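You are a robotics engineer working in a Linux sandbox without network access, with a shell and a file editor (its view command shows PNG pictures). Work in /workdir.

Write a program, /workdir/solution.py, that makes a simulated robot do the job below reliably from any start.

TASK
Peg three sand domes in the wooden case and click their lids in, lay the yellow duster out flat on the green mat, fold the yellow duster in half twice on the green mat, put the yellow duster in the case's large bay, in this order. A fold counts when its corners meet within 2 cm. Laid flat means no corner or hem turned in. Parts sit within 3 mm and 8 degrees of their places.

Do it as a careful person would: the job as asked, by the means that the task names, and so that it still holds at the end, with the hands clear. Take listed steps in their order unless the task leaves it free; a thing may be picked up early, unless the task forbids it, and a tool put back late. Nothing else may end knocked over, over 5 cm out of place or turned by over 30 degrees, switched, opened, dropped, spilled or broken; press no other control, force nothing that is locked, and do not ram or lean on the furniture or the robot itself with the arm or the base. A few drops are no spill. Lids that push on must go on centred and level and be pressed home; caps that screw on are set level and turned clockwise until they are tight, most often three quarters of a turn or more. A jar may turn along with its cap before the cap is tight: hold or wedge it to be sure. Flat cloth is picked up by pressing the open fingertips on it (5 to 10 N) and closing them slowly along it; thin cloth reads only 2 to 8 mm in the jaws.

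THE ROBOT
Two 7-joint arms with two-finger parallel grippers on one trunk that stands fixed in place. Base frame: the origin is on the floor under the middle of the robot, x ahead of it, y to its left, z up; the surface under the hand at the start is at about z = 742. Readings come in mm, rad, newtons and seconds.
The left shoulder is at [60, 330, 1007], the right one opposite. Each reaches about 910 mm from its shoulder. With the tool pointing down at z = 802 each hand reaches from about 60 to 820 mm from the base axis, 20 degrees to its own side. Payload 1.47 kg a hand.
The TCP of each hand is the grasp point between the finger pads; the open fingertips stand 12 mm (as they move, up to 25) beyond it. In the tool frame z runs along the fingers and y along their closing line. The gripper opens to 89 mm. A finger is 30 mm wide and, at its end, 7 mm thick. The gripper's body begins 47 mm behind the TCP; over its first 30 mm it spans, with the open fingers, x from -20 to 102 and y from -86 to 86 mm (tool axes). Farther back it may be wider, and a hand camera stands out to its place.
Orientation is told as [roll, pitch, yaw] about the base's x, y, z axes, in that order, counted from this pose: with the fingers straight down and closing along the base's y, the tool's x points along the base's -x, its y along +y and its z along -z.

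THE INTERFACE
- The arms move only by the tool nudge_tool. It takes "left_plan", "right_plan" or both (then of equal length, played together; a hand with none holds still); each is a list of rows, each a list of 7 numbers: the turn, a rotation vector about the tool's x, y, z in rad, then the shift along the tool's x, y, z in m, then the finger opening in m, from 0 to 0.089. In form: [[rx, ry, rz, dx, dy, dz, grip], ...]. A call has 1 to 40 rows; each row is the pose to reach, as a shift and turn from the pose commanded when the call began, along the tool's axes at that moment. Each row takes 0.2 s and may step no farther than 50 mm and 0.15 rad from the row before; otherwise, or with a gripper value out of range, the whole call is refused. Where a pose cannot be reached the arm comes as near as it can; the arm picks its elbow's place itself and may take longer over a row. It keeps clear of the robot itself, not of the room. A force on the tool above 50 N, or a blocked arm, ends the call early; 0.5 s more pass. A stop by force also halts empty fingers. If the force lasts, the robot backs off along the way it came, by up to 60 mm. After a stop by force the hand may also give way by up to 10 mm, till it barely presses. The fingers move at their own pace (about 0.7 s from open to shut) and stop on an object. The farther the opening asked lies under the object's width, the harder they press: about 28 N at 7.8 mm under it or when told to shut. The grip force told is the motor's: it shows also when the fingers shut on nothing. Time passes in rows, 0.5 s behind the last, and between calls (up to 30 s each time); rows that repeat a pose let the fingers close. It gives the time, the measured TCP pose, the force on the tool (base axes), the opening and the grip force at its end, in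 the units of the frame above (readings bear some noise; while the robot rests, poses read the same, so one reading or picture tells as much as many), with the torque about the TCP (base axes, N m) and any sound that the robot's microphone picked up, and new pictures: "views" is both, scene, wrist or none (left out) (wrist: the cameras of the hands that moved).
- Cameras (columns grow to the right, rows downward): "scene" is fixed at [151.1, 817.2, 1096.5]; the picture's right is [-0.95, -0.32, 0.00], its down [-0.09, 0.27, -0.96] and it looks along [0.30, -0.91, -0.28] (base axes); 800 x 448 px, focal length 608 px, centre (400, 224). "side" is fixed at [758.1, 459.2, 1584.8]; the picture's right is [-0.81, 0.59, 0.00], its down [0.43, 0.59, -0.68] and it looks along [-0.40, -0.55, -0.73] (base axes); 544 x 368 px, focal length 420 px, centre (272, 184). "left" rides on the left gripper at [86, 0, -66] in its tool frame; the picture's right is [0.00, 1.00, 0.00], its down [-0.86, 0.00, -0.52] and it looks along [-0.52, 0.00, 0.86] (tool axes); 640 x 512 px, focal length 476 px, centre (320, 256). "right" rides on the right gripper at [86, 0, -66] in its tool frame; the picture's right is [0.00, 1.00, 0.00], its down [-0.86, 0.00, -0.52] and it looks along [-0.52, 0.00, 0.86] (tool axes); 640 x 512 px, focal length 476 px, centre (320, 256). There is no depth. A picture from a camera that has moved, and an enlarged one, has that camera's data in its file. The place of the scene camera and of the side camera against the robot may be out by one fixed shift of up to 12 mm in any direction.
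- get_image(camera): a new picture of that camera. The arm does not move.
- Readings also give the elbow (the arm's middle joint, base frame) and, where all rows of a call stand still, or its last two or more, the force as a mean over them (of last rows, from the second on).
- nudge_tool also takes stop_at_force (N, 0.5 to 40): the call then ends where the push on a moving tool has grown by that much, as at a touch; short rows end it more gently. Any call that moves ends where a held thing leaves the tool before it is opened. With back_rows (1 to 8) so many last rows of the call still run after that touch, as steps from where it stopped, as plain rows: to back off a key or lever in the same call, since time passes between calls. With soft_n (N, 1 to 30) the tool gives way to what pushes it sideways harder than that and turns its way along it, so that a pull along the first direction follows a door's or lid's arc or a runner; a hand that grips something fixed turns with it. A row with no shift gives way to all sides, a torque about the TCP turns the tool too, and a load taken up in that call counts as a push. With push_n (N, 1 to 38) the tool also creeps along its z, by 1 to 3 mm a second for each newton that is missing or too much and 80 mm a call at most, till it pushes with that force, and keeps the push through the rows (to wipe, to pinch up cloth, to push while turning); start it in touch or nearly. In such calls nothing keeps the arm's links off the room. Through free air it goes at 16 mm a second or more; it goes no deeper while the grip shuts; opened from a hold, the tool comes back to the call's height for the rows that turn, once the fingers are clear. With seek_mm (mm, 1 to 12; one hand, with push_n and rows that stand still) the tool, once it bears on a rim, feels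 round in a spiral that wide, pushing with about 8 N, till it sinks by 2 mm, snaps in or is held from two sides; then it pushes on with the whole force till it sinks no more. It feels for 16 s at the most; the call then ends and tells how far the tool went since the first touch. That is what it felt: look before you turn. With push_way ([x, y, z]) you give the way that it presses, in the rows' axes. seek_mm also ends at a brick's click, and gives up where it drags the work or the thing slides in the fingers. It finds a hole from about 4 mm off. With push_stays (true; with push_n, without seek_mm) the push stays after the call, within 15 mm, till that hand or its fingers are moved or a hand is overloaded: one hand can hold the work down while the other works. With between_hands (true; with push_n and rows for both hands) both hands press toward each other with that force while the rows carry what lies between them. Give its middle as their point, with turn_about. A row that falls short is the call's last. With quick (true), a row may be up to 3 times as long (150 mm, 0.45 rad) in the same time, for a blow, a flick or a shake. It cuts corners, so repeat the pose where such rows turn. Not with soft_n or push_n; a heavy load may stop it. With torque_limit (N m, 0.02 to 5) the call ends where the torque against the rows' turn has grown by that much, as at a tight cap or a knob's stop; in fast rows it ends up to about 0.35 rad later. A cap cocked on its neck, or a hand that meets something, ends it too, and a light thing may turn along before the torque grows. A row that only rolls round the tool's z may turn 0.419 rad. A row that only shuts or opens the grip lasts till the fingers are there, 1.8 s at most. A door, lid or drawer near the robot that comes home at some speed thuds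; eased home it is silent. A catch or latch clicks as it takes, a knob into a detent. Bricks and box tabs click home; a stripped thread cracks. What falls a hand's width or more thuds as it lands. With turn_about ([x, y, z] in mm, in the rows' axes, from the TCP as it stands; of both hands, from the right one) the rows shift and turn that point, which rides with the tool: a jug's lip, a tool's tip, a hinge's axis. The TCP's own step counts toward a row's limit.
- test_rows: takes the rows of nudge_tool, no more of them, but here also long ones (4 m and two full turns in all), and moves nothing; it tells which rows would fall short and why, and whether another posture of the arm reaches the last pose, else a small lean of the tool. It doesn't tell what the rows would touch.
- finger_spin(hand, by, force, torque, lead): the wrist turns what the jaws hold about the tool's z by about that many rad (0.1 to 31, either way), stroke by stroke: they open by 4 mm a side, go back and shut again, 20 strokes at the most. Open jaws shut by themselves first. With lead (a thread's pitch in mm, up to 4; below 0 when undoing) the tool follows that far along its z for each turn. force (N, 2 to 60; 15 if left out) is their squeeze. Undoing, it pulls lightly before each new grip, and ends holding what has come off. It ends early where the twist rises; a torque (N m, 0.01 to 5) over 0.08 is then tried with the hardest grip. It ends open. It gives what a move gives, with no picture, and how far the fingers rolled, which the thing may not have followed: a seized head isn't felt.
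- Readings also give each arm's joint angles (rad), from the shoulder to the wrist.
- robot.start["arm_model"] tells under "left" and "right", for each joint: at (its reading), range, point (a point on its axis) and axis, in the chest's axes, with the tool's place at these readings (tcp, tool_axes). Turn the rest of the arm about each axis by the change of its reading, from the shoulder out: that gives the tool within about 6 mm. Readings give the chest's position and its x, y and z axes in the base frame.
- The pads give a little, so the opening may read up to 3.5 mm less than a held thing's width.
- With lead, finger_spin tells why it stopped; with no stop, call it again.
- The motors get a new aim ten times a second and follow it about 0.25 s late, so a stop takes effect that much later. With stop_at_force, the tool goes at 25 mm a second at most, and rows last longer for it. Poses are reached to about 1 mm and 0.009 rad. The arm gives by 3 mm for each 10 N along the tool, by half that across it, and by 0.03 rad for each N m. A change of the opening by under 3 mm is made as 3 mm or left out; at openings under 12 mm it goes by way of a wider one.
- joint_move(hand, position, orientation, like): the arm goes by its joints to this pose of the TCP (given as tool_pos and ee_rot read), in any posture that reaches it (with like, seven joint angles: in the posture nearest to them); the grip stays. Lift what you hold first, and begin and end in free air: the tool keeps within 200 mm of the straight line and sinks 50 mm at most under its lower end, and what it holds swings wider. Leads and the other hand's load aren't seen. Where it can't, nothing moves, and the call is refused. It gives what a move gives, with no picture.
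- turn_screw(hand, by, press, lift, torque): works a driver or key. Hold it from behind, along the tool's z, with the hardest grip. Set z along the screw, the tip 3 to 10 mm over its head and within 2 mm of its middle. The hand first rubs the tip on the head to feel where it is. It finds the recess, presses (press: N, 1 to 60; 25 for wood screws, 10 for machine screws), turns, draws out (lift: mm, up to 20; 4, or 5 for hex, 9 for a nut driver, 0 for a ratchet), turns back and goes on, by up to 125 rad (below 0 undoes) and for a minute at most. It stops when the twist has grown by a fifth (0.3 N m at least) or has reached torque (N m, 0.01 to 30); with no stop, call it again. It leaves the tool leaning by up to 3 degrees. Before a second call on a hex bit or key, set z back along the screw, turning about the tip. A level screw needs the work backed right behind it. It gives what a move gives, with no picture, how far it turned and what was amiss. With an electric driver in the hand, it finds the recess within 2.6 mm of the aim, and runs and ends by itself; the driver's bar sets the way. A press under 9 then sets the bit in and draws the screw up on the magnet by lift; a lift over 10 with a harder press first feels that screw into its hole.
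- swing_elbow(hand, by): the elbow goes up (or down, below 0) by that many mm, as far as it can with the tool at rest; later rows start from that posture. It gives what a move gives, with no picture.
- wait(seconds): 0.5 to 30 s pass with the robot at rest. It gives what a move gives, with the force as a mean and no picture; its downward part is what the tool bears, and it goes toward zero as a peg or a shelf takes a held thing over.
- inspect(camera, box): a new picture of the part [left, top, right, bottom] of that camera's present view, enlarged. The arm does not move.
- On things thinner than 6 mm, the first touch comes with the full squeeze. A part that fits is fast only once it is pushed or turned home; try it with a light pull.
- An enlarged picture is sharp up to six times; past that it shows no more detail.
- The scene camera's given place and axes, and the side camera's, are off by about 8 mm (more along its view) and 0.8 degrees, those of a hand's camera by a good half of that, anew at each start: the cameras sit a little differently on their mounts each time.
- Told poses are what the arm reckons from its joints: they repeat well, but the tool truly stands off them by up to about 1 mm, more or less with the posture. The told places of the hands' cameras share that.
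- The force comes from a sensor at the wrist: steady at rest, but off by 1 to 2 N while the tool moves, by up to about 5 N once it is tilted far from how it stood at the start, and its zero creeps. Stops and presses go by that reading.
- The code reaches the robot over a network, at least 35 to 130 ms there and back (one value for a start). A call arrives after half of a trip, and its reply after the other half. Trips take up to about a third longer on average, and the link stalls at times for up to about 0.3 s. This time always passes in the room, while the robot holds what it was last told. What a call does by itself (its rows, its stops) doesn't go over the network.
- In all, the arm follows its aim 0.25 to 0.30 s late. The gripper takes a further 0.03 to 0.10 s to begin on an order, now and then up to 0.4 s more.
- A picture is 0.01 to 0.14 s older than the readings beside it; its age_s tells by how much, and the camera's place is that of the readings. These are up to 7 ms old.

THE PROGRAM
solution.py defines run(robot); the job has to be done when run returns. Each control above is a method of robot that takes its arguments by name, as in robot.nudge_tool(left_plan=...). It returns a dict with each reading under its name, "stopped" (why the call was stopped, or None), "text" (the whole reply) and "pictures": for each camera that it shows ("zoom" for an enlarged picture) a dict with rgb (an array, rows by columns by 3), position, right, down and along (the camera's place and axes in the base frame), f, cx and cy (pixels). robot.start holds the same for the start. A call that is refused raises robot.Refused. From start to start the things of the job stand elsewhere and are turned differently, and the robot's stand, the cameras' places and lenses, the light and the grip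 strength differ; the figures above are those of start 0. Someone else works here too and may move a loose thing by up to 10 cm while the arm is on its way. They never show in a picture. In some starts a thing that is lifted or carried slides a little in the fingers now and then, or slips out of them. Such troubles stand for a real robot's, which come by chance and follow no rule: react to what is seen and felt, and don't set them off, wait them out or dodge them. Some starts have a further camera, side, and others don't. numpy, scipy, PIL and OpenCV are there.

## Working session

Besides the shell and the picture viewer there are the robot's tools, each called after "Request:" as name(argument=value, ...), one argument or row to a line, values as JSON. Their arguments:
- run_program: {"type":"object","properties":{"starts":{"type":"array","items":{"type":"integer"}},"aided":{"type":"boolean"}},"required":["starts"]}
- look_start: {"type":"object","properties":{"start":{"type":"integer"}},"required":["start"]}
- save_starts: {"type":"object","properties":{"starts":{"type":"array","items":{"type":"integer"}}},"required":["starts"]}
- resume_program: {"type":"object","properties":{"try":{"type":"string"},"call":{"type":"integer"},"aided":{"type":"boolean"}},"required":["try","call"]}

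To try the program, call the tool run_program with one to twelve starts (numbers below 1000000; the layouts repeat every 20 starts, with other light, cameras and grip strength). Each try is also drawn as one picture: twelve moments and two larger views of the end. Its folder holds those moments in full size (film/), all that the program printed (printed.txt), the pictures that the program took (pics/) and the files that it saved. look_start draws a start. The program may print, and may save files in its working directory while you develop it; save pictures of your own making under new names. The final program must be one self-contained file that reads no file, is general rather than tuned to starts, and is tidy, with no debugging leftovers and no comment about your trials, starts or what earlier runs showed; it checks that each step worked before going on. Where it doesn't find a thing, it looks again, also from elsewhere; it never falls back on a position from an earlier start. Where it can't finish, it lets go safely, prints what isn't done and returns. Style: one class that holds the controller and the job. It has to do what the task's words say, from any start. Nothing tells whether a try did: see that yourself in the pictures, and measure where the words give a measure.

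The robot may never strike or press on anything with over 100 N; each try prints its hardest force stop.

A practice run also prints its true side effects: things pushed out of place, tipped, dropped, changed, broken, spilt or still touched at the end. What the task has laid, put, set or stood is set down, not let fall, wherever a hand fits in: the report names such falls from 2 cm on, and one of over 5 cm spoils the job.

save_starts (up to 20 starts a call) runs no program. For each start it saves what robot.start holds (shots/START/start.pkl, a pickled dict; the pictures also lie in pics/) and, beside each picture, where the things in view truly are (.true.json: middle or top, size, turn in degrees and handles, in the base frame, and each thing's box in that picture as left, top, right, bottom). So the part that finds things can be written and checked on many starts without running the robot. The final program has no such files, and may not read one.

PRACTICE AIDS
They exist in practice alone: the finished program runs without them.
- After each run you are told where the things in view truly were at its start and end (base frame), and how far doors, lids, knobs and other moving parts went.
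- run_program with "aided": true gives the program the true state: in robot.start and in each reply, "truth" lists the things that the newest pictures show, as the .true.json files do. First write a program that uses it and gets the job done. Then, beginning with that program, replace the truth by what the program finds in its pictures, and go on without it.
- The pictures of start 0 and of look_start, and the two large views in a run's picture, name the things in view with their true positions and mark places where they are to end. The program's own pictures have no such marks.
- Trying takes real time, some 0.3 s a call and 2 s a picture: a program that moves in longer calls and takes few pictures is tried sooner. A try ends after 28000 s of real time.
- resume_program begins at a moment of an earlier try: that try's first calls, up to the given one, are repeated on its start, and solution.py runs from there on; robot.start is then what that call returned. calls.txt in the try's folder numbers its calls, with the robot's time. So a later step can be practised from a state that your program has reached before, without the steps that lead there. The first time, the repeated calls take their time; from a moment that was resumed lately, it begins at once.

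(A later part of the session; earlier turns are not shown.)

View /workdir/tmp/m.png

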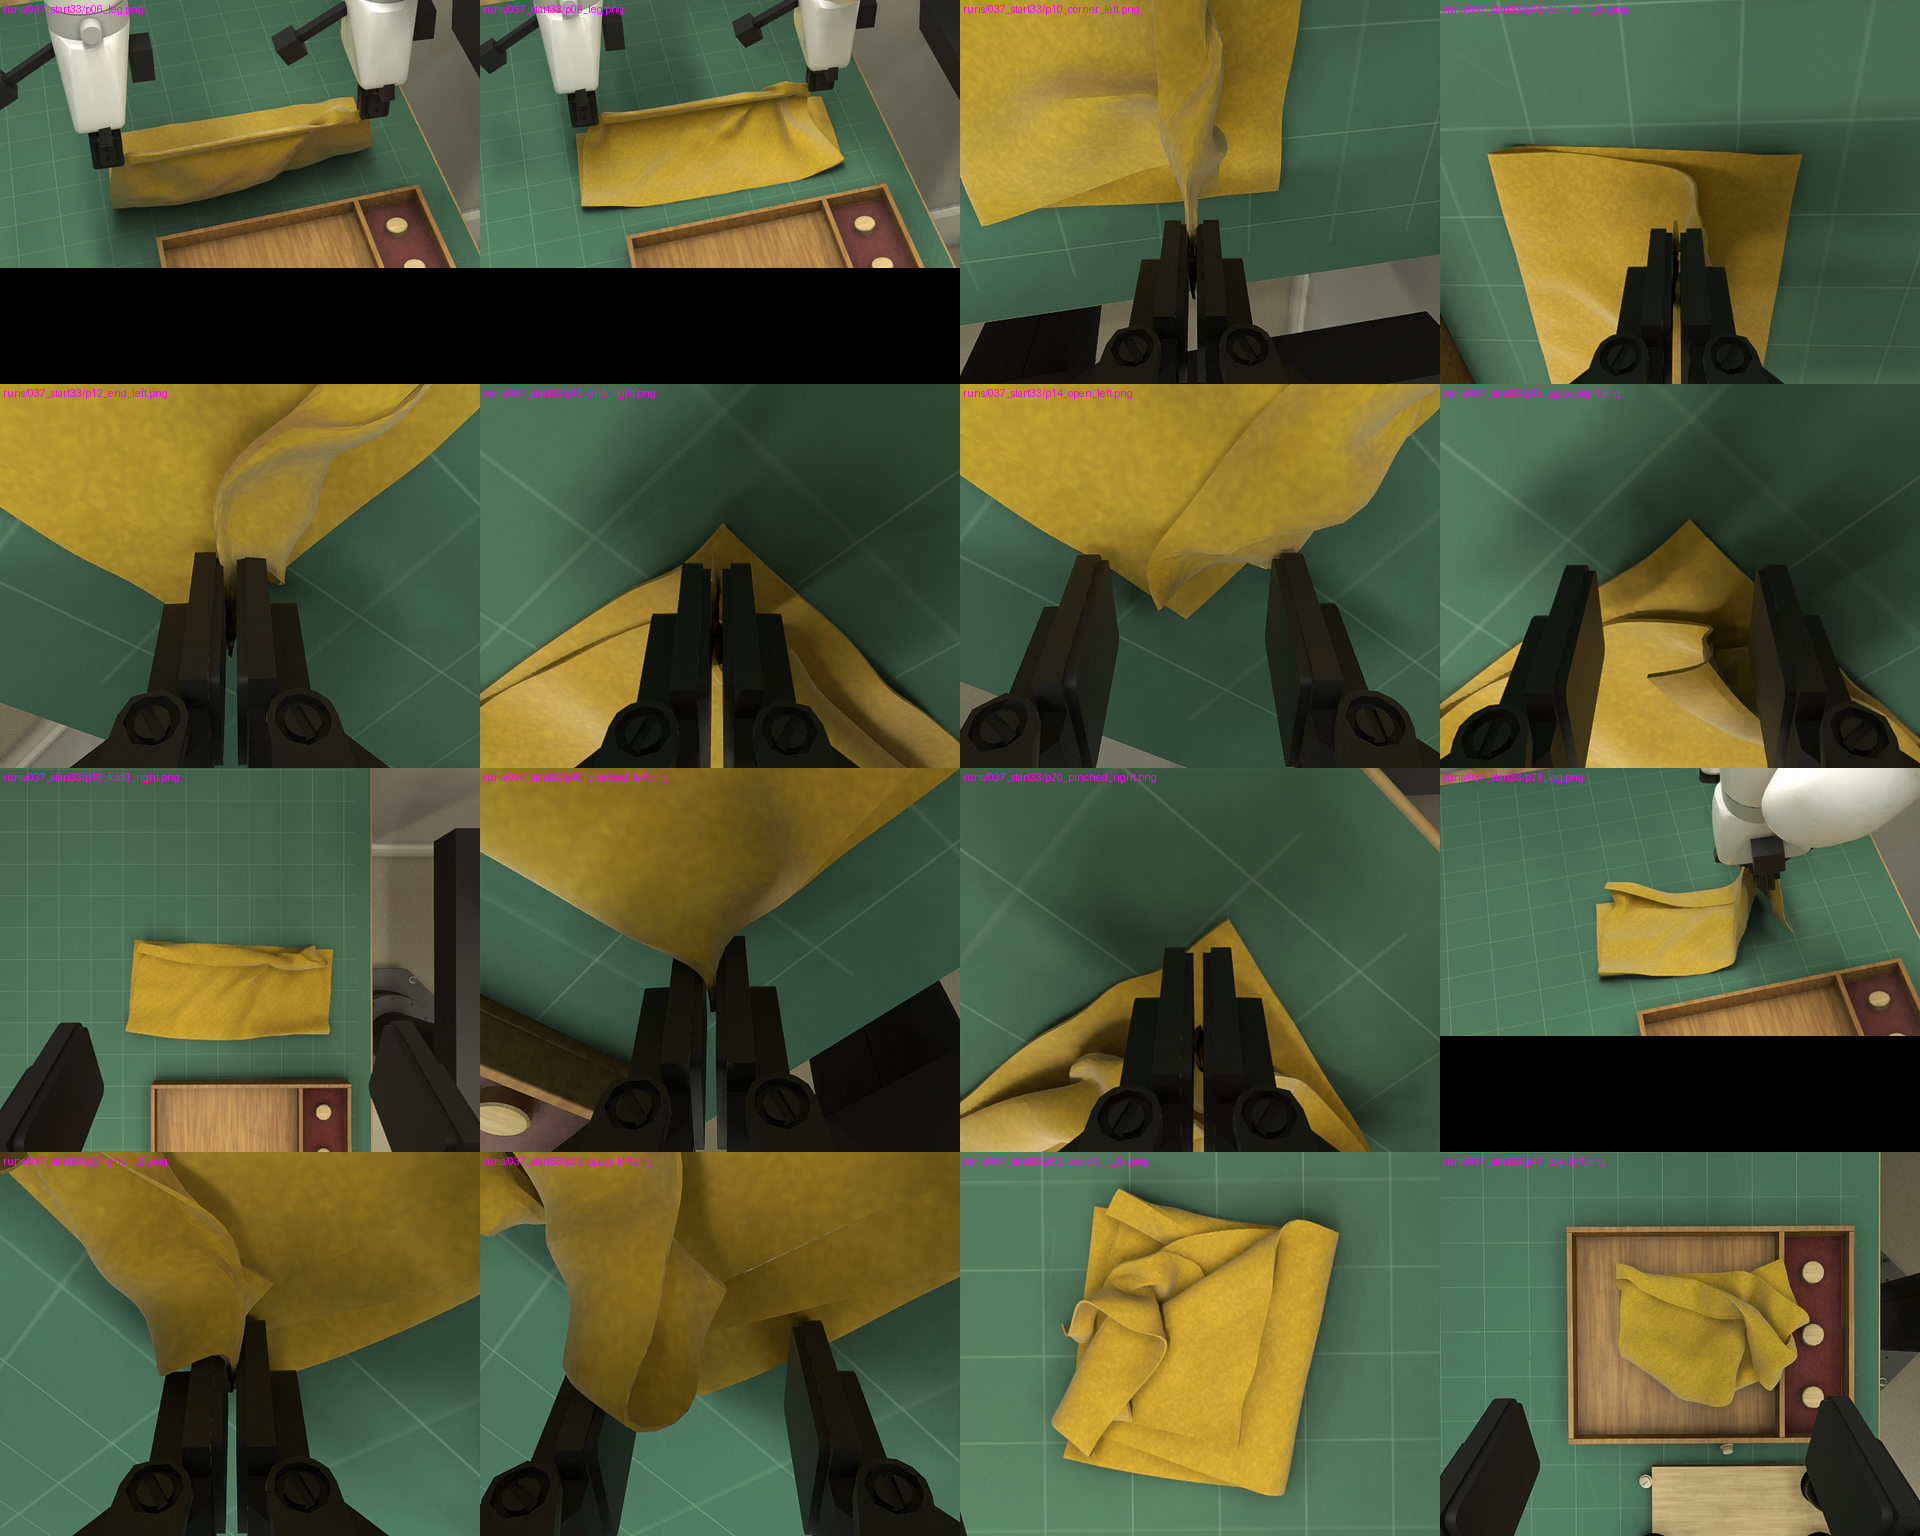

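```bash
cd /workdir; for r in runs/021_start{20,21,23,26,33,34,35,37}; do echo == $r; grep "LAYOUT" $r/log.txt | cut -c1-330 | sed 's/.*ridge/ridge/'; awk '/FLAT/{f=1} f' $r/log.txt | grep "GAPS\|lifted\|MISS\|Trouble\|TRUE corners\|SHAPE" | sed 's/o\[[^]]*\]//g; s/F\[[^]]*\]//g' | cut -c1-200; done
```

```text
== runs/021_start20
ridge': 'across', 'opening': 40, 'least2': 1.8, 'open2': 40}
 218.3 lifted l [478.6, -141.4, 794.4]   w2.4 ff27.9 | r [484.9, -439.3, 794.9]   w2.4 ff21.5
 231.9   TRUE corners [[522, -404, 747], [514, -405, 752], [262, -188, 746], [268, -191, 743]] open 0.52 top 761.0 dist [9, 332, 7, 331, 338, 326]
 231.9 SHAPE fold1 area 53796 ('sides', [341.0, 160.0, 342.0, 156.0], 'wavy', 4, 'blunt', [3.0, 6.0, 2.0, 4.0], 'skew', 9)
 231.9 GAPS fold1 [[8, 169, 5], [13, 163, 10], [-10, -169, 4], [-11, -162, 1]] max 338
 243.1 lifted l [477.3, -194.8, 794.5]   w4.4 ff27.8 | r [404.7, -284.3, 797.2]   w2.4 ff27.9
 247.5   TRUE corners [[589, -276, 743], [573, -308, 770], [550, -298, 767], [576, -261, 743]] open 0.07 top 937.0 dist [44, 25, 51, 19, 50, 54]
 257.8   TRUE corners [[564, -269, 749], [526, -298, 754], [512, -299, 743], [551, -245, 743]] open 0.28 top 774.0 dist [48, 17, 66, 27, 60, 59]
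 257.8 SHAPE fold2 area 29601 ('sides', [208.0, 177.0, 167.0, 158.0], 'wavy', 31, 'blunt', [5.0, 41.0, 0.0, 1.0], 'skew', 25)
 257.8 GAPS fold2 [[23, 15, 7], [-7, -23, 12], [-20, -27, 1], [4, 35, 1]] max 67
 267.7 lifted l [422.2, -138.2, 796.7]   w5.2 ff17.3 | r [397.7, -244.7, 797.2]   w2.4 ff20.6
 267.7 MISS ['right']
 278.7 lifted r [407.0, -246.8, 797.7]   w2.4 ff27.9
 278.7 MISS ['right']
 306.5 lifted r [413.2, -248.5, 796.9]   w2.8 ff19.1
 306.5 MISS ['right']
    raise Trouble('a pinch missed')
<run_path>.Trouble: a pinch missed
== runs/021_start21
ridge': 'along', 'opening': 40, 'least2': 1.8, 'open2': 40}
 192.4 lifted l [520.7, -140.0, 792.8]   w2.3 ff24.9 | r [526.5, -437.6, 794.8]   w2.3 ff27.8
 207.7   TRUE corners [[531, -415, 747], [522, -412, 743], [267, -205, 743], [259, -217, 743]] open 0.51 top 758.0 dist [10, 328, 14, 336, 337, 327]
 207.7 SHAPE fold1 area 52748 ('sides', [338.0, 158.0, 338.0, 155.0], 'wavy', 4, 'blunt', [5.0, 4.0, 2.0, 1.0], 'skew', 4)
 207.7 GAPS fold1 [[1, 171, 5], [4, 162, 1], [-9, -167, 1], [5, -166, 1]] max 337
 219.6 lifted l [473.8, -210.2, 789.4]   w2.6 ff27.9 | r [408.6, -302.0, 796.2]   w2.3 ff22.0
 223.3   TRUE corners [[567, -311, 766], [561, -284, 751], [556, -264, 751], [562, -292, 769]] open 0.09 top 936.0 dist [31, 20, 33, 19, 50, 19]
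 233.8   TRUE corners [[516, -310, 743], [553, -274, 743], [544, -251, 743], [507, -275, 743]] open 0.3 top 775.0 dist [51, 24, 44, 36, 65, 46]
 233.8 SHAPE fold2 area 30583 ('sides', [193.0, 192.0, 176.0, 156.0], 'wavy', 26, 'blunt', [1.0, 33.0, 18.0, 4.0], 'skew', 7)
 233.8 GAPS fold2 [[-6, -35, 1], [21, 9, 1], [7, 29, 1], [-23, -3, 1]] max 65
 244.3 lifted l [396.0, -146.8, 795.8]   w2.3 ff19.9 | r [381.4, -252.2, 796.8]   w11.2 ff27.6
 244.3 MISS ['left']
 254.9 lifted l [402.8, -147.4, 796.7]   w2.6 ff21.2
 254.9 MISS ['left']
 265.7 lifted l [411.5, -148.2, 796.1]   w3.3 ff19.2
 270.5   TRUE corners [[516, -27, 765], [506, 108, 749], [493, 145, 749], [527, 1, 778]] open 0.12 top 936.0 dist [136, 39, 150, 32, 174, 112]
 282.1 GAPS bay [[2, -68, 7], [19, 46, 7], [-18, 90, 7], [-2, -69, 8]] max 160
== runs/021_start23
ridge': 'across', 'opening': 40, 'least2': 1.8, 'open2': 56}
 140.0 lifted l [540.9, -50.9, 791.9]   w2.4 ff27.1 | r [543.4, -346.7, 793.7]   w2.4 ff27.4
 153.8   TRUE corners [[324, -107, 743], [344, -120, 745], [643, -265, 754], [612, -279, 743]] open 0.54 top 759.0 dist [23, 332, 35, 335, 356, 311]
 153.8 SHAPE fold1 area 55204 ('sides', [363.0, 168.0, 335.0, 154.0], 'wavy', 22, 'blunt', [4.0, 28.0, 1.0, 9.0], 'skew', 14)
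 153.8 GAPS fold1 [[-11, -178, 1], [-7, -155, 3], [-4, 178, 12], [22, 156, 1]] max 356
 172.4 lifted l [543.3, -82.6, 788.5]   w2.4 ff25.1 | r [490.3, -184.9, 792.6]   w4.1 ff8.5
 176.2   TRUE corners [[614, -201, 748], [590, -214, 797], [626, -207, 777], [610, -228, 784]] open 0.09 top 937.0 dist [56, 41, 27, 45, 31, 27]
 186.4   TRUE corners [[554, -178, 743], [520, -193, 744], [567, -181, 756], [549, -201, 743]] open 0.26 top 789.0 dist [37, 49, 29, 23, 18, 30]
 186.4 SHAPE fold2 area 27064 ('sides', [189.0, 161.0, 166.0, 152.0], 'wavy', 14, 'blunt', [11.0, 18.0, 14.0, 5.0], 'skew', 10)
 186.4 GAPS fold2 [[4, 12, 1], [-25, -11, 2], [17, 12, 14], [5, -12, 1]] max 50
 196.8 lifted l [425.4, -38.7, 794.0]   w2.0 ff27.2 | r [397.0, -139.2, 796.6]   w2.4 ff27.3
 196.8 MISS ['left', 'right']
 209.6 lifted l [427.3, -39.3, 795.5]   w2.4 ff27.6 | r [400.3, -141.5, 796.9]   w2.4 ff27.3
 209.6 MISS ['left', 'right']
 222.4 lifted l [431.4, -40.3, 795.2]   w2.0 ff27.1 | r [404.7, -142.0, 796.7]   w12.1 ff21.0
 222.4 MISS ['left']
    raise Trouble('a pinch missed')
<run_path>.Trouble: a pinch missed
== runs/021_start26
ridge': 'across', 'opening': 40, 'least2': 1.8, 'open2': 56}
 325.0 lifted l [493.5, -192.7, 792.1]   w2.4 ff28.8 | r [498.4, -485.7, 792.7]   w2.4 ff27.5
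 339.7   TRUE corners [[571, -414, 743], [579, -403, 743], [277, -273, 747], [274, -270, 759]] open 0.51 top 759.0 dist [13, 328, 12, 330, 326, 333]
 339.7 SHAPE fold1 area 52662 ('sides', [336.0, 160.0, 335.0, 155.0], 'wavy', 5, 'blunt', [4.0, 7.0, 1.0, 3.0], 'skew', 1)
 339.7 GAPS fold1 [[5, 163, 1], [-9, 166, 1], [3, -163, 5], [1, -167, 17]] max 333
 358.6 lifted l [478.7, -224.4, 792.0]   w3.6 ff27.7 | r [431.1, -327.5, 796.5]   w4.3 ff27.9
 362.3   TRUE corners [[567, -368, 789], [578, -341, 767], [557, -338, 770], [537, -335, 773]] open 0.09 top 940.0 dist [36, 21, 20, 47, 36, 41]
 372.0   TRUE corners [[494, -361, 743], [523, -340, 743], [512, -340, 743], [498, -343, 743]] open 0.28 top 767.0 dist [35, 11, 14, 18, 27, 25]
 372.0 SHAPE fold2 area 28639 ('sides', [181.0, 180.0, 172.0, 154.0], 'wavy', 18, 'blunt', [3.0, 23.0, 9.0, 2.0], 'skew', 6)
 372.0 GAPS fold2 [[-9, -18, 1], [14, 10, 1], [4, 7, 1], [-9, 1, 1]] max 36
 400.4 lifted l [402.8, -181.8, 794.0]   w4.0 ff26.9 | r [370.4, -281.4, 795.8]   w4.3 ff28.1
 405.3   TRUE corners [[581, -79, 780], [599, -47, 765], [581, -61, 764], [555, -58, 766]] open 0.08 top 933.0 dist [39, 22, 26, 36, 24, 45]
 417.3 GAPS bay [[-3, -15, 7], [14, 17, 10], [0, 1, 7], [-10, -2, 7]] max 36
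== runs/021_start33
ridge': 'along', 'opening': 40, 'least2': 1.8, 'open2': 40}
 136.1 lifted l [527.5, -194.6, 791.4]   w2.4 ff21.1 | r [528.1, -489.6, 793.9]   w2.4 ff23.9
 152.7   TRUE corners [[698, -314, 745], [685, -323, 747], [362, -237, 746], [367, -244, 743]] open 0.51 top 762.0 dist [15, 334, 9, 338, 344, 327]
 152.7 SHAPE fold1 area 53530 ('sides', [343.0, 159.0, 338.0, 157.0], 'wavy', 11, 'blunt', [6.0, 8.0, 2.0, 14.0], 'skew', 6)
 152.7 GAPS fold1 [[-7, 173, 3], [5, 163, 5], [-2, -171, 4], [4, -165, 1]] max 345
 170.8 lifted l [559.0, -151.9, 787.1]   w3.8 ff23.1 | r [533.2, -262.7, 793.1]   w2.4 ff20.7
 174.5   TRUE corners [[586, -268, 743], [577, -319, 768], [537, -307, 767], [550, -241, 743]] open 0.08 top 940.0 dist [57, 41, 71, 45, 67, 86]
 184.3   TRUE corners [[567, -276, 746], [512, -320, 745], [498, -313, 743], [516, -225, 743]] open 0.29 top 772.0 dist [70, 15, 89, 72, 78, 95]
 184.3 SHAPE fold2 area 30501 ('sides', [223.0, 185.0, 166.0, 158.0], 'wavy', 40, 'blunt', [3.0, 56.0, 3.0, 1.0], 'skew', 24)
 184.3 GAPS fold2 [[41, 18, 4], [-2, -38, 3], [-17, -35, 1], [-21, 55, 1]] max 95
 206.5 lifted l [407.3, -151.5, 795.3]   w4.5 ff23.7 | r [375.0, -255.7, 796.9]   w2.4 ff24.5
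 206.5 MISS ['right']
 217.2 lifted r [380.6, -257.3, 798.2]   w2.4 ff24.2
 217.2 MISS ['right']
 228.3 lifted r [389.1, -260.3, 798.5]   w3.1 ff20.7
 233.3   TRUE corners [[617, 51, 751], [629, 3, 790], [604, -14, 762], [563, 97, 749]] open 0.12 top 931.0 dist [63, 41, 119, 70, 67, 121]
 245.4 GAPS bay [[26, 11, 23], [-3, -30, 35], [5, -41, 7], [-27, 59, 7]] max 105
== runs/021_start34
ridge': 'diag', 'opening': 40, 'least2': 1.8, 'open2': 56}
 191.3 lifted l [599.4, -13.4, 793.0]   w2.4 ff28.0 | r [593.7, -288.7, 792.9]   w2.4 ff28.8
 206.7   TRUE corners [[373, -81, 752], [658, -209, 743], [679, -197, 743], [381, -93, 743]] open 0.51 top 773.0 dist [312, 24, 315, 17, 327, 300]
 206.7 SHAPE fold1 area 53782 ('sides', [332.0, 168.0, 313.0, 169.0], 'wavy', 14, 'blunt', [6.0, 17.0, 5.0, 3.0], 'skew', 6)
 206.7 GAPS fold1 [[6, -163, 10], [0, 150, 1], [-20, 163, 1], [14, -150, 1]] max 327
 218.5 lifted l [579.1, -15.7, 794.4]   w3.5 ff28.2 | r [530.8, -131.2, 795.6]   w11.9 ff19.2
 222.1   TRUE corners [[613, -164, 781], [622, -176, 794], [648, -138, 745], [642, -78, 743]] open 0.1 top 940.0 dist [19, 67, 60, 98, 56, 112]
 235.7   TRUE corners [[550, -138, 743], [544, -156, 743], [605, -120, 743], [564, -43, 743]] open 0.31 top 775.0 dist [18, 70, 87, 96, 57, 114]
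 235.7 SHAPE fold2 area 32405 ('sides', [222.0, 223.0, 145.0, 171.0], 'wavy', 32, 'blunt', [6.0, 46.0, 19.0, 4.0], 'skew', 9)
 235.7 GAPS fold2 [[-9, -27, 1], [-11, -46, 1], [39, 4, 1], [-19, 69, 1]] max 115
 260.7 lifted l [449.2, 18.2, 794.9]   w4.1 ff28.2 | r [411.6, -100.3, 795.5]   w12.4 ff19.7
 266.4   TRUE corners [[563, 142, 770], [575, 121, 788], [563, 178, 749], [570, 247, 749]] open 0.08 top 940.0 dist [30, 70, 69, 107, 41, 131]
 278.7 GAPS bay [[-4, -26, 7], [-2, -46, 7], [-1, 4, 7], [6, 69, 7]] max 115
== runs/021_start35
ridge': 'across', 'opening': 40, 'least2': 1.8, 'open2': 56}
 309.9 lifted l [545.6, 28.7, 793.0]   w2.5 ff26.8 | r [575.1, -268.5, 793.9]   w2.5 ff26.4
 325.4   TRUE corners [[373, -79, 743], [372, -73, 743], [674, -207, 745], [664, -219, 746]] open 0.5 top 758.0 dist [6, 330, 15, 322, 327, 326]
 325.4 SHAPE fold1 area 53318 ('sides', [330.0, 160.0, 340.0, 158.0], 'wavy', 5, 'blunt', [7.0, 3.0, 3.0, 2.0], 'skew', 1)
 325.4 GAPS fold1 [[4, -162, 1], [-1, -165, 1], [-9, 165, 3], [6, 161, 4]] max 330
 343.8 lifted l [576.4, -25.4, 786.7]   w4.0 ff26.7 | r [528.0, -130.8, 792.0]   w4.3 ff23.0
 347.5   TRUE corners [[623, -153, 777], [626, -150, 764], [645, -158, 765], [645, -177, 790]] open 0.07 top 941.0 dist [13, 20, 31, 35, 25, 42]
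 357.2   TRUE corners [[564, -153, 751], [580, -145, 747], [598, -150, 752], [562, -161, 756]] open 0.28 top 772.0 dist [18, 19, 37, 9, 34, 25]
 357.2 SHAPE fold2 area 28627 ('sides', [197.0, 165.0, 168.0, 157.0], 'wavy', 17, 'blunt', [3.0, 20.0, 8.0, 1.0], 'skew', 4)
 357.2 GAPS fold2 [[-11, -4, 9], [2, 8, 5], [21, 8, 10], [-11, -12, 14]] max 38
 388.4 lifted l [467.2, 15.4, 795.4]   w4.3 ff26.7 | r [425.6, -87.3, 798.0]   w2.5 ff26.9
 388.4 MISS ['right']
 399.6 lifted r [428.2, -87.4, 799.5]   w2.5 ff26.8
 399.6 MISS ['right']
 428.3 lifted r [433.4, -89.5, 798.3]   w3.2 ff27.1
 433.4   TRUE corners [[649, 158, 751], [673, 141, 749], [686, 136, 749], [688, 99, 814]] open 0.09 top 929.0 dist [29, 13, 74, 94, 43, 78]
 450.2 GAPS bay [[-14, 32, 7], [20, 15, 8], [20, -6, 14], [-28, -40, 7]] max 73
== runs/021_start37
ridge': 'diag', 'opening': 40, 'least2': 1.8, 'open2': 40}
 286.8 lifted l [483.9, -153.0, 793.7]   w2.3 ff20.8 | r [484.8, -450.4, 794.0]   w2.3 ff20.9
 303.1   TRUE corners [[619, -374, 752], [619, -364, 743], [317, -228, 743], [321, -226, 745]] open 0.51 top 755.0 dist [13, 331, 4, 332, 335, 328]
 303.1 SHAPE fold1 area 53325 ('sides', [340.0, 158.0, 339.0, 157.0], 'wavy', 3, 'blunt', [3.0, 3.0, 1.0, 1.0], 'skew', 7)
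 303.1 GAPS fold1 [[5, 168, 10], [-4, 164, 1], [2, -167, 1], [-2, -165, 3]] max 336
 314.2 lifted l [526.0, -180.8, 788.0]   w2.1 ff21.9 | r [480.1, -281.9, 792.7]   w3.2 ff20.8
 317.7   TRUE corners [[564, -320, 777], [562, -307, 766], [549, -322, 763], [540, -317, 780]] open 0.09 top 935.0 dist [17, 20, 19, 24, 20, 27]
 329.1   TRUE corners [[514, -314, 750], [528, -302, 743], [520, -314, 743], [493, -308, 743]] open 0.27 top 770.0 dist [19, 14, 27, 22, 9, 35]
 329.1 SHAPE fold2 area 27961 ('sides', [184.0, 161.0, 171.0, 156.0], 'wavy', 7, 'blunt', [2.0, 9.0, 5.0, 5.0], 'skew', 2)
 329.1 GAPS fold2 [[1, -4, 8], [12, 11, 1], [7, -3, 1], [-20, -4, 1]] max 36
 351.8 lifted l [409.2, -143.0, 796.0]   w1.6 ff13.8 | r [375.4, -244.8, 798.1]   w2.3 ff21.3
 351.8 MISS ['left', 'right']
 369.0 lifted l [415.3, -146.1, 796.7]   w1.6 ff19.9 | r [381.7, -247.5, 797.5]   w2.3 ff18.5
 369.0 MISS ['left', 'right']
 397.5 lifted l [423.9, -148.6, 796.5]   w3.2 ff21.2 | r [389.3, -250.2, 797.6]   w3.7 ff21.0
 402.9   TRUE corners [[630, -42, 774], [634, 1, 749], [619, -51, 771], [622, -32, 780]] open 0.07 top 929.0 dist [49, 58, 21, 14, 14, 46]
 414.9 GAPS bay [[5, -14, 12], [25, 34, 7], [4, -16, 7], [-35, -4, 7]] max 72
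```

```bash
cd /workdir; for r in 022 023 024 026 027 028 029 030 034; do echo == $r; grep "GAPS\|lifted\|MISS\|Trouble\|TRUE pinched\|TRUE open\|TRUE before\|TRY\|VARIANT" runs/${r}_start33/log.txt | sed 's/o\[[^]]*\]//g; s/F\[[^]]*\]//g' | cut -c1-170 | head -34; done
```

```text
== 022
 125.8   TRUE before [[688, -514, 1], [376, -509, 4], [376, -180, 6], [687, -178, 2]]
 136.1 lifted l [394.8, -192.9, 791.5]   w2.1 ff19.4 | r [394.9, -488.1, 794.1]   w2.1 ff19.7
 148.6   TRUE open [[650, -511, 1], [642, -503, 3], [645, -181, 5], [651, -175, 2]]
== 023
 125.8   TRUE before [[688, -514, 1], [376, -509, 4], [376, -180, 6], [687, -178, 2]]
 153.4 lifted l [385.8, -194.8, 798.5]   w0.0 ff16.5 | r [665.3, -196.0, 795.4]   w0.0 ff5.9
 153.4 MISS ['left', 'right']
 160.0 lifted l [385.3, -201.9, 797.9]   w2.4 ff20.9 | r [664.6, -204.0, 794.9]   w2.4 ff23.8
 170.3   TRUE open [[685, -325, 1], [371, -307, 1], [366, -297, 18], [679, -296, 6]]
 175.8 GAPS fold1 [[158, -23, 1], [-156, -5, 1], [-156, 22, 23], [152, 6, 6]] near [30.0, 35.0, 35.0, 30.0] max 318
 175.8   TRUE before [[685, -325, 1], [371, -307, 1], [371, -280, 23], [679, -296, 6]]
 186.8 lifted l [396.7, -175.9, 794.3]   w2.1 ff16.8 | r [388.3, -288.4, 797.6]   w2.1 ff24.2
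 197.0   TRUE open [[571, -303, 1], [416, -150, 13], [562, -264, 31], [567, -271, 6]]
 202.9 GAPS fold2 [[37, -56, 1], [-119, 97, 15], [47, -19, 13], [34, -23, 5]] near [33.0, 195.0, 16.0, 16.0] max 219
 202.9   TRUE before [[570, -304, 1], [414, -151, 15], [580, -267, 13], [567, -271, 5]]
 213.7 lifted l [550.7, -153.6, 793.6]   w2.8 ff8.4 | r [545.2, -284.2, 796.6]   w11.2 ff24.2
 229.3   TRUE open [[567, -79, 34], [542, 130, 7], [468, -1, 27], [597, -62, 38]]
 235.7 GAPS bay [[24, -76, 34], [-2, 134, 7], [-76, 2, 27], [54, -59, 38]] near [35.0, 153.0, 126.0, 35.0] max 213
== 024
 171.9 lifted r [627.8, -489.9, 791.9]   w3.1 ff10.8
 184.7 lifted r [629.8, -420.5, 788.8]   w1.8 ff24.0
 202.2 lifted r [618.7, -349.6, 789.8]   w3.5 ff7.4
 219.6 lifted r [628.9, -280.8, 782.6]   w2.4 ff6.8
 237.2 lifted r [651.2, -209.8, 789.2]   w0.0 ff20.2
== 026
 125.8   TRUE before [[688, -514, 1], [376, -509, 4], [376, -180, 6], [687, -178, 2]]
 141.4 lifted l [393.5, -220.3, 793.7]   w2.1 ff22.8 | r [664.0, -218.7, 790.6]   w0.0 ff7.6
 141.4 PIC p07_lifted_right
 141.4 MISS
 145.6   TRUE open [[693, -509, 1], [380, -508, 3], [373, -198, 6], [681, -173, 1]]
 157.1 lifted l [391.5, -237.0, 792.6]   w2.4 ff21.8 | r [658.3, -219.6, 790.9]   w2.4 ff22.8
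 157.1 PIC p15_lifted_right
 173.6   TRUE open [[661, -185, 1], [365, -220, 1], [347, -136, 2], [644, -129, 1]]
 178.6 GAPS fold1 [[157, -18, 1], [-139, -52, 1], [-157, 32, 2], [140, 38, 1]] near [59.0, 86.0, 86.0, 59.0] max 318
 178.6   TRUE before [[661, -185, 1], [365, -220, 1], [347, -136, 2], [644, -129, 1]]
 189.9 lifted l [377.5, -156.1, 791.7]   w2.4 ff18.8 | r [374.9, -293.2, 793.9]   w5.6 ff23.9
 189.9 PIC p29_lifted_right
 206.4   TRUE open [[331, -254, 1], [433, -263, 16], [391, -125, 2], [392, -127, 1]]
 212.2 GAPS fold2 [[-54, -61, 1], [48, -70, 16], [-2, 65, 3], [7, 66, 1]] near [103.0, 103.0, 9.0, 9.0] max 145
 212.2   TRUE before [[331, -254, 1], [433, -263, 16], [383, -128, 3], [392, -127, 1]]
 224.5 lifted l [412.8, -151.6, 793.8]   w12.2 ff24.3 | r [364.6, -289.9, 796.2]   w7.3 ff24.0
 224.5 PIC p44_lifted_right
 241.4   TRUE open [[468, -3, 14], [554, -22, 26], [455, 138, 7], [433, 95, 9]]
 247.2 GAPS bay [[-10, -55, 16], [76, -75, 26], [-22, 86, 7], [-45, 43, 9]] near [89.0, 89.0, 49.0, 49.0] max 189
== 027
== 028
 125.8   TRUE before [[688, -514, 1], [376, -509, 4], [376, -180, 6], [687, -178, 2]]
 136.8 lifted l [393.9, -228.8, 794.0]   w2.4 ff23.6 | r [662.6, -226.3, 790.1]   w2.4 ff23.9
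 136.8 PIC p07_lifted_right
 156.5   TRUE open [[648, -181, 6], [333, -195, 1], [340, -253, 3], [646, -205, 3]]
 161.6 GAPS fold1 [[156, 27, 6], [-158, 13, 1], [-152, -45, 3], [154, 4, 3]] near [23.0, 58.0, 58.0, 23.0] max 316
 161.6   TRUE before [[648, -181, 6], [333, -195, 1], [340, -253, 3], [645, -204, 3]]
    raise Trouble(self.reply['stopped'])
<run_path>.Trouble: stopped in row 3 (right hand): the force on the tool passed its limit at 50 N (the readings are from after the stop); the commanded pose is now the me
== 029
 125.8   TRUE before [[688, -514, 1], [376, -509, 4], [376, -180, 6], [687, -178, 2]]
 136.8 lifted l [423.7, -190.2, 792.1]   w2.4 ff23.6 | r [637.4, -195.6, 792.1]   w2.4 ff23.7
 136.8   TRUE pinched [[692, -507, 1], [376, -507, 1], [421, -181, 7], [646, -179, 11]]
== 030
 125.9   TRUE before [[688, -514, 1], [376, -509, 4], [376, -180, 6], [687, -178, 2]]
 136.9 lifted l [424.1, -190.4, 792.6]   w2.4 ff21.4 | r [637.8, -194.7, 792.1]   w2.4 ff23.6
 136.9   TRUE pinched [[692, -508, 1], [376, -507, 3], [424, -181, 8], [647, -178, 11]]
 136.9 PIC p05_lifted_right
    raise Trouble('the lower corners do not lie out')
<run_path>.Trouble: the lower corners do not lie out
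== 034
 189.7 lifted r [680.1, -214.1, 791.8]   w2.1 ff24.2
 204.4 lifted r [674.9, -214.9, 791.3]   w2.4 ff21.9
 221.0 lifted r [670.8, -218.5, 791.9]   w3.5 ff23.9
 241.1 lifted r [373.3, -361.0, 795.0]   w1.8 ff24.1
 267.5 lifted l [385.7, -253.6, 792.1]   w2.1 ff21.7
 273.1   TRUE open [[681, -208, 6], [370, -187, 1], [373, -218, 2], [675, -204, 5]]
 286.5 lifted l [390.8, -227.2, 792.1]   w2.4 ff24.2
 292.1   TRUE open [[682, -209, 6], [370, -164, 1], [362, -205, 1], [677, -205, 5]]
 304.8 lifted l [389.6, -203.8, 791.7]   w3.1 ff23.5
 310.4   TRUE open [[673, -201, 7], [371, -207, 1], [363, -219, 2], [662, -196, 2]]
```

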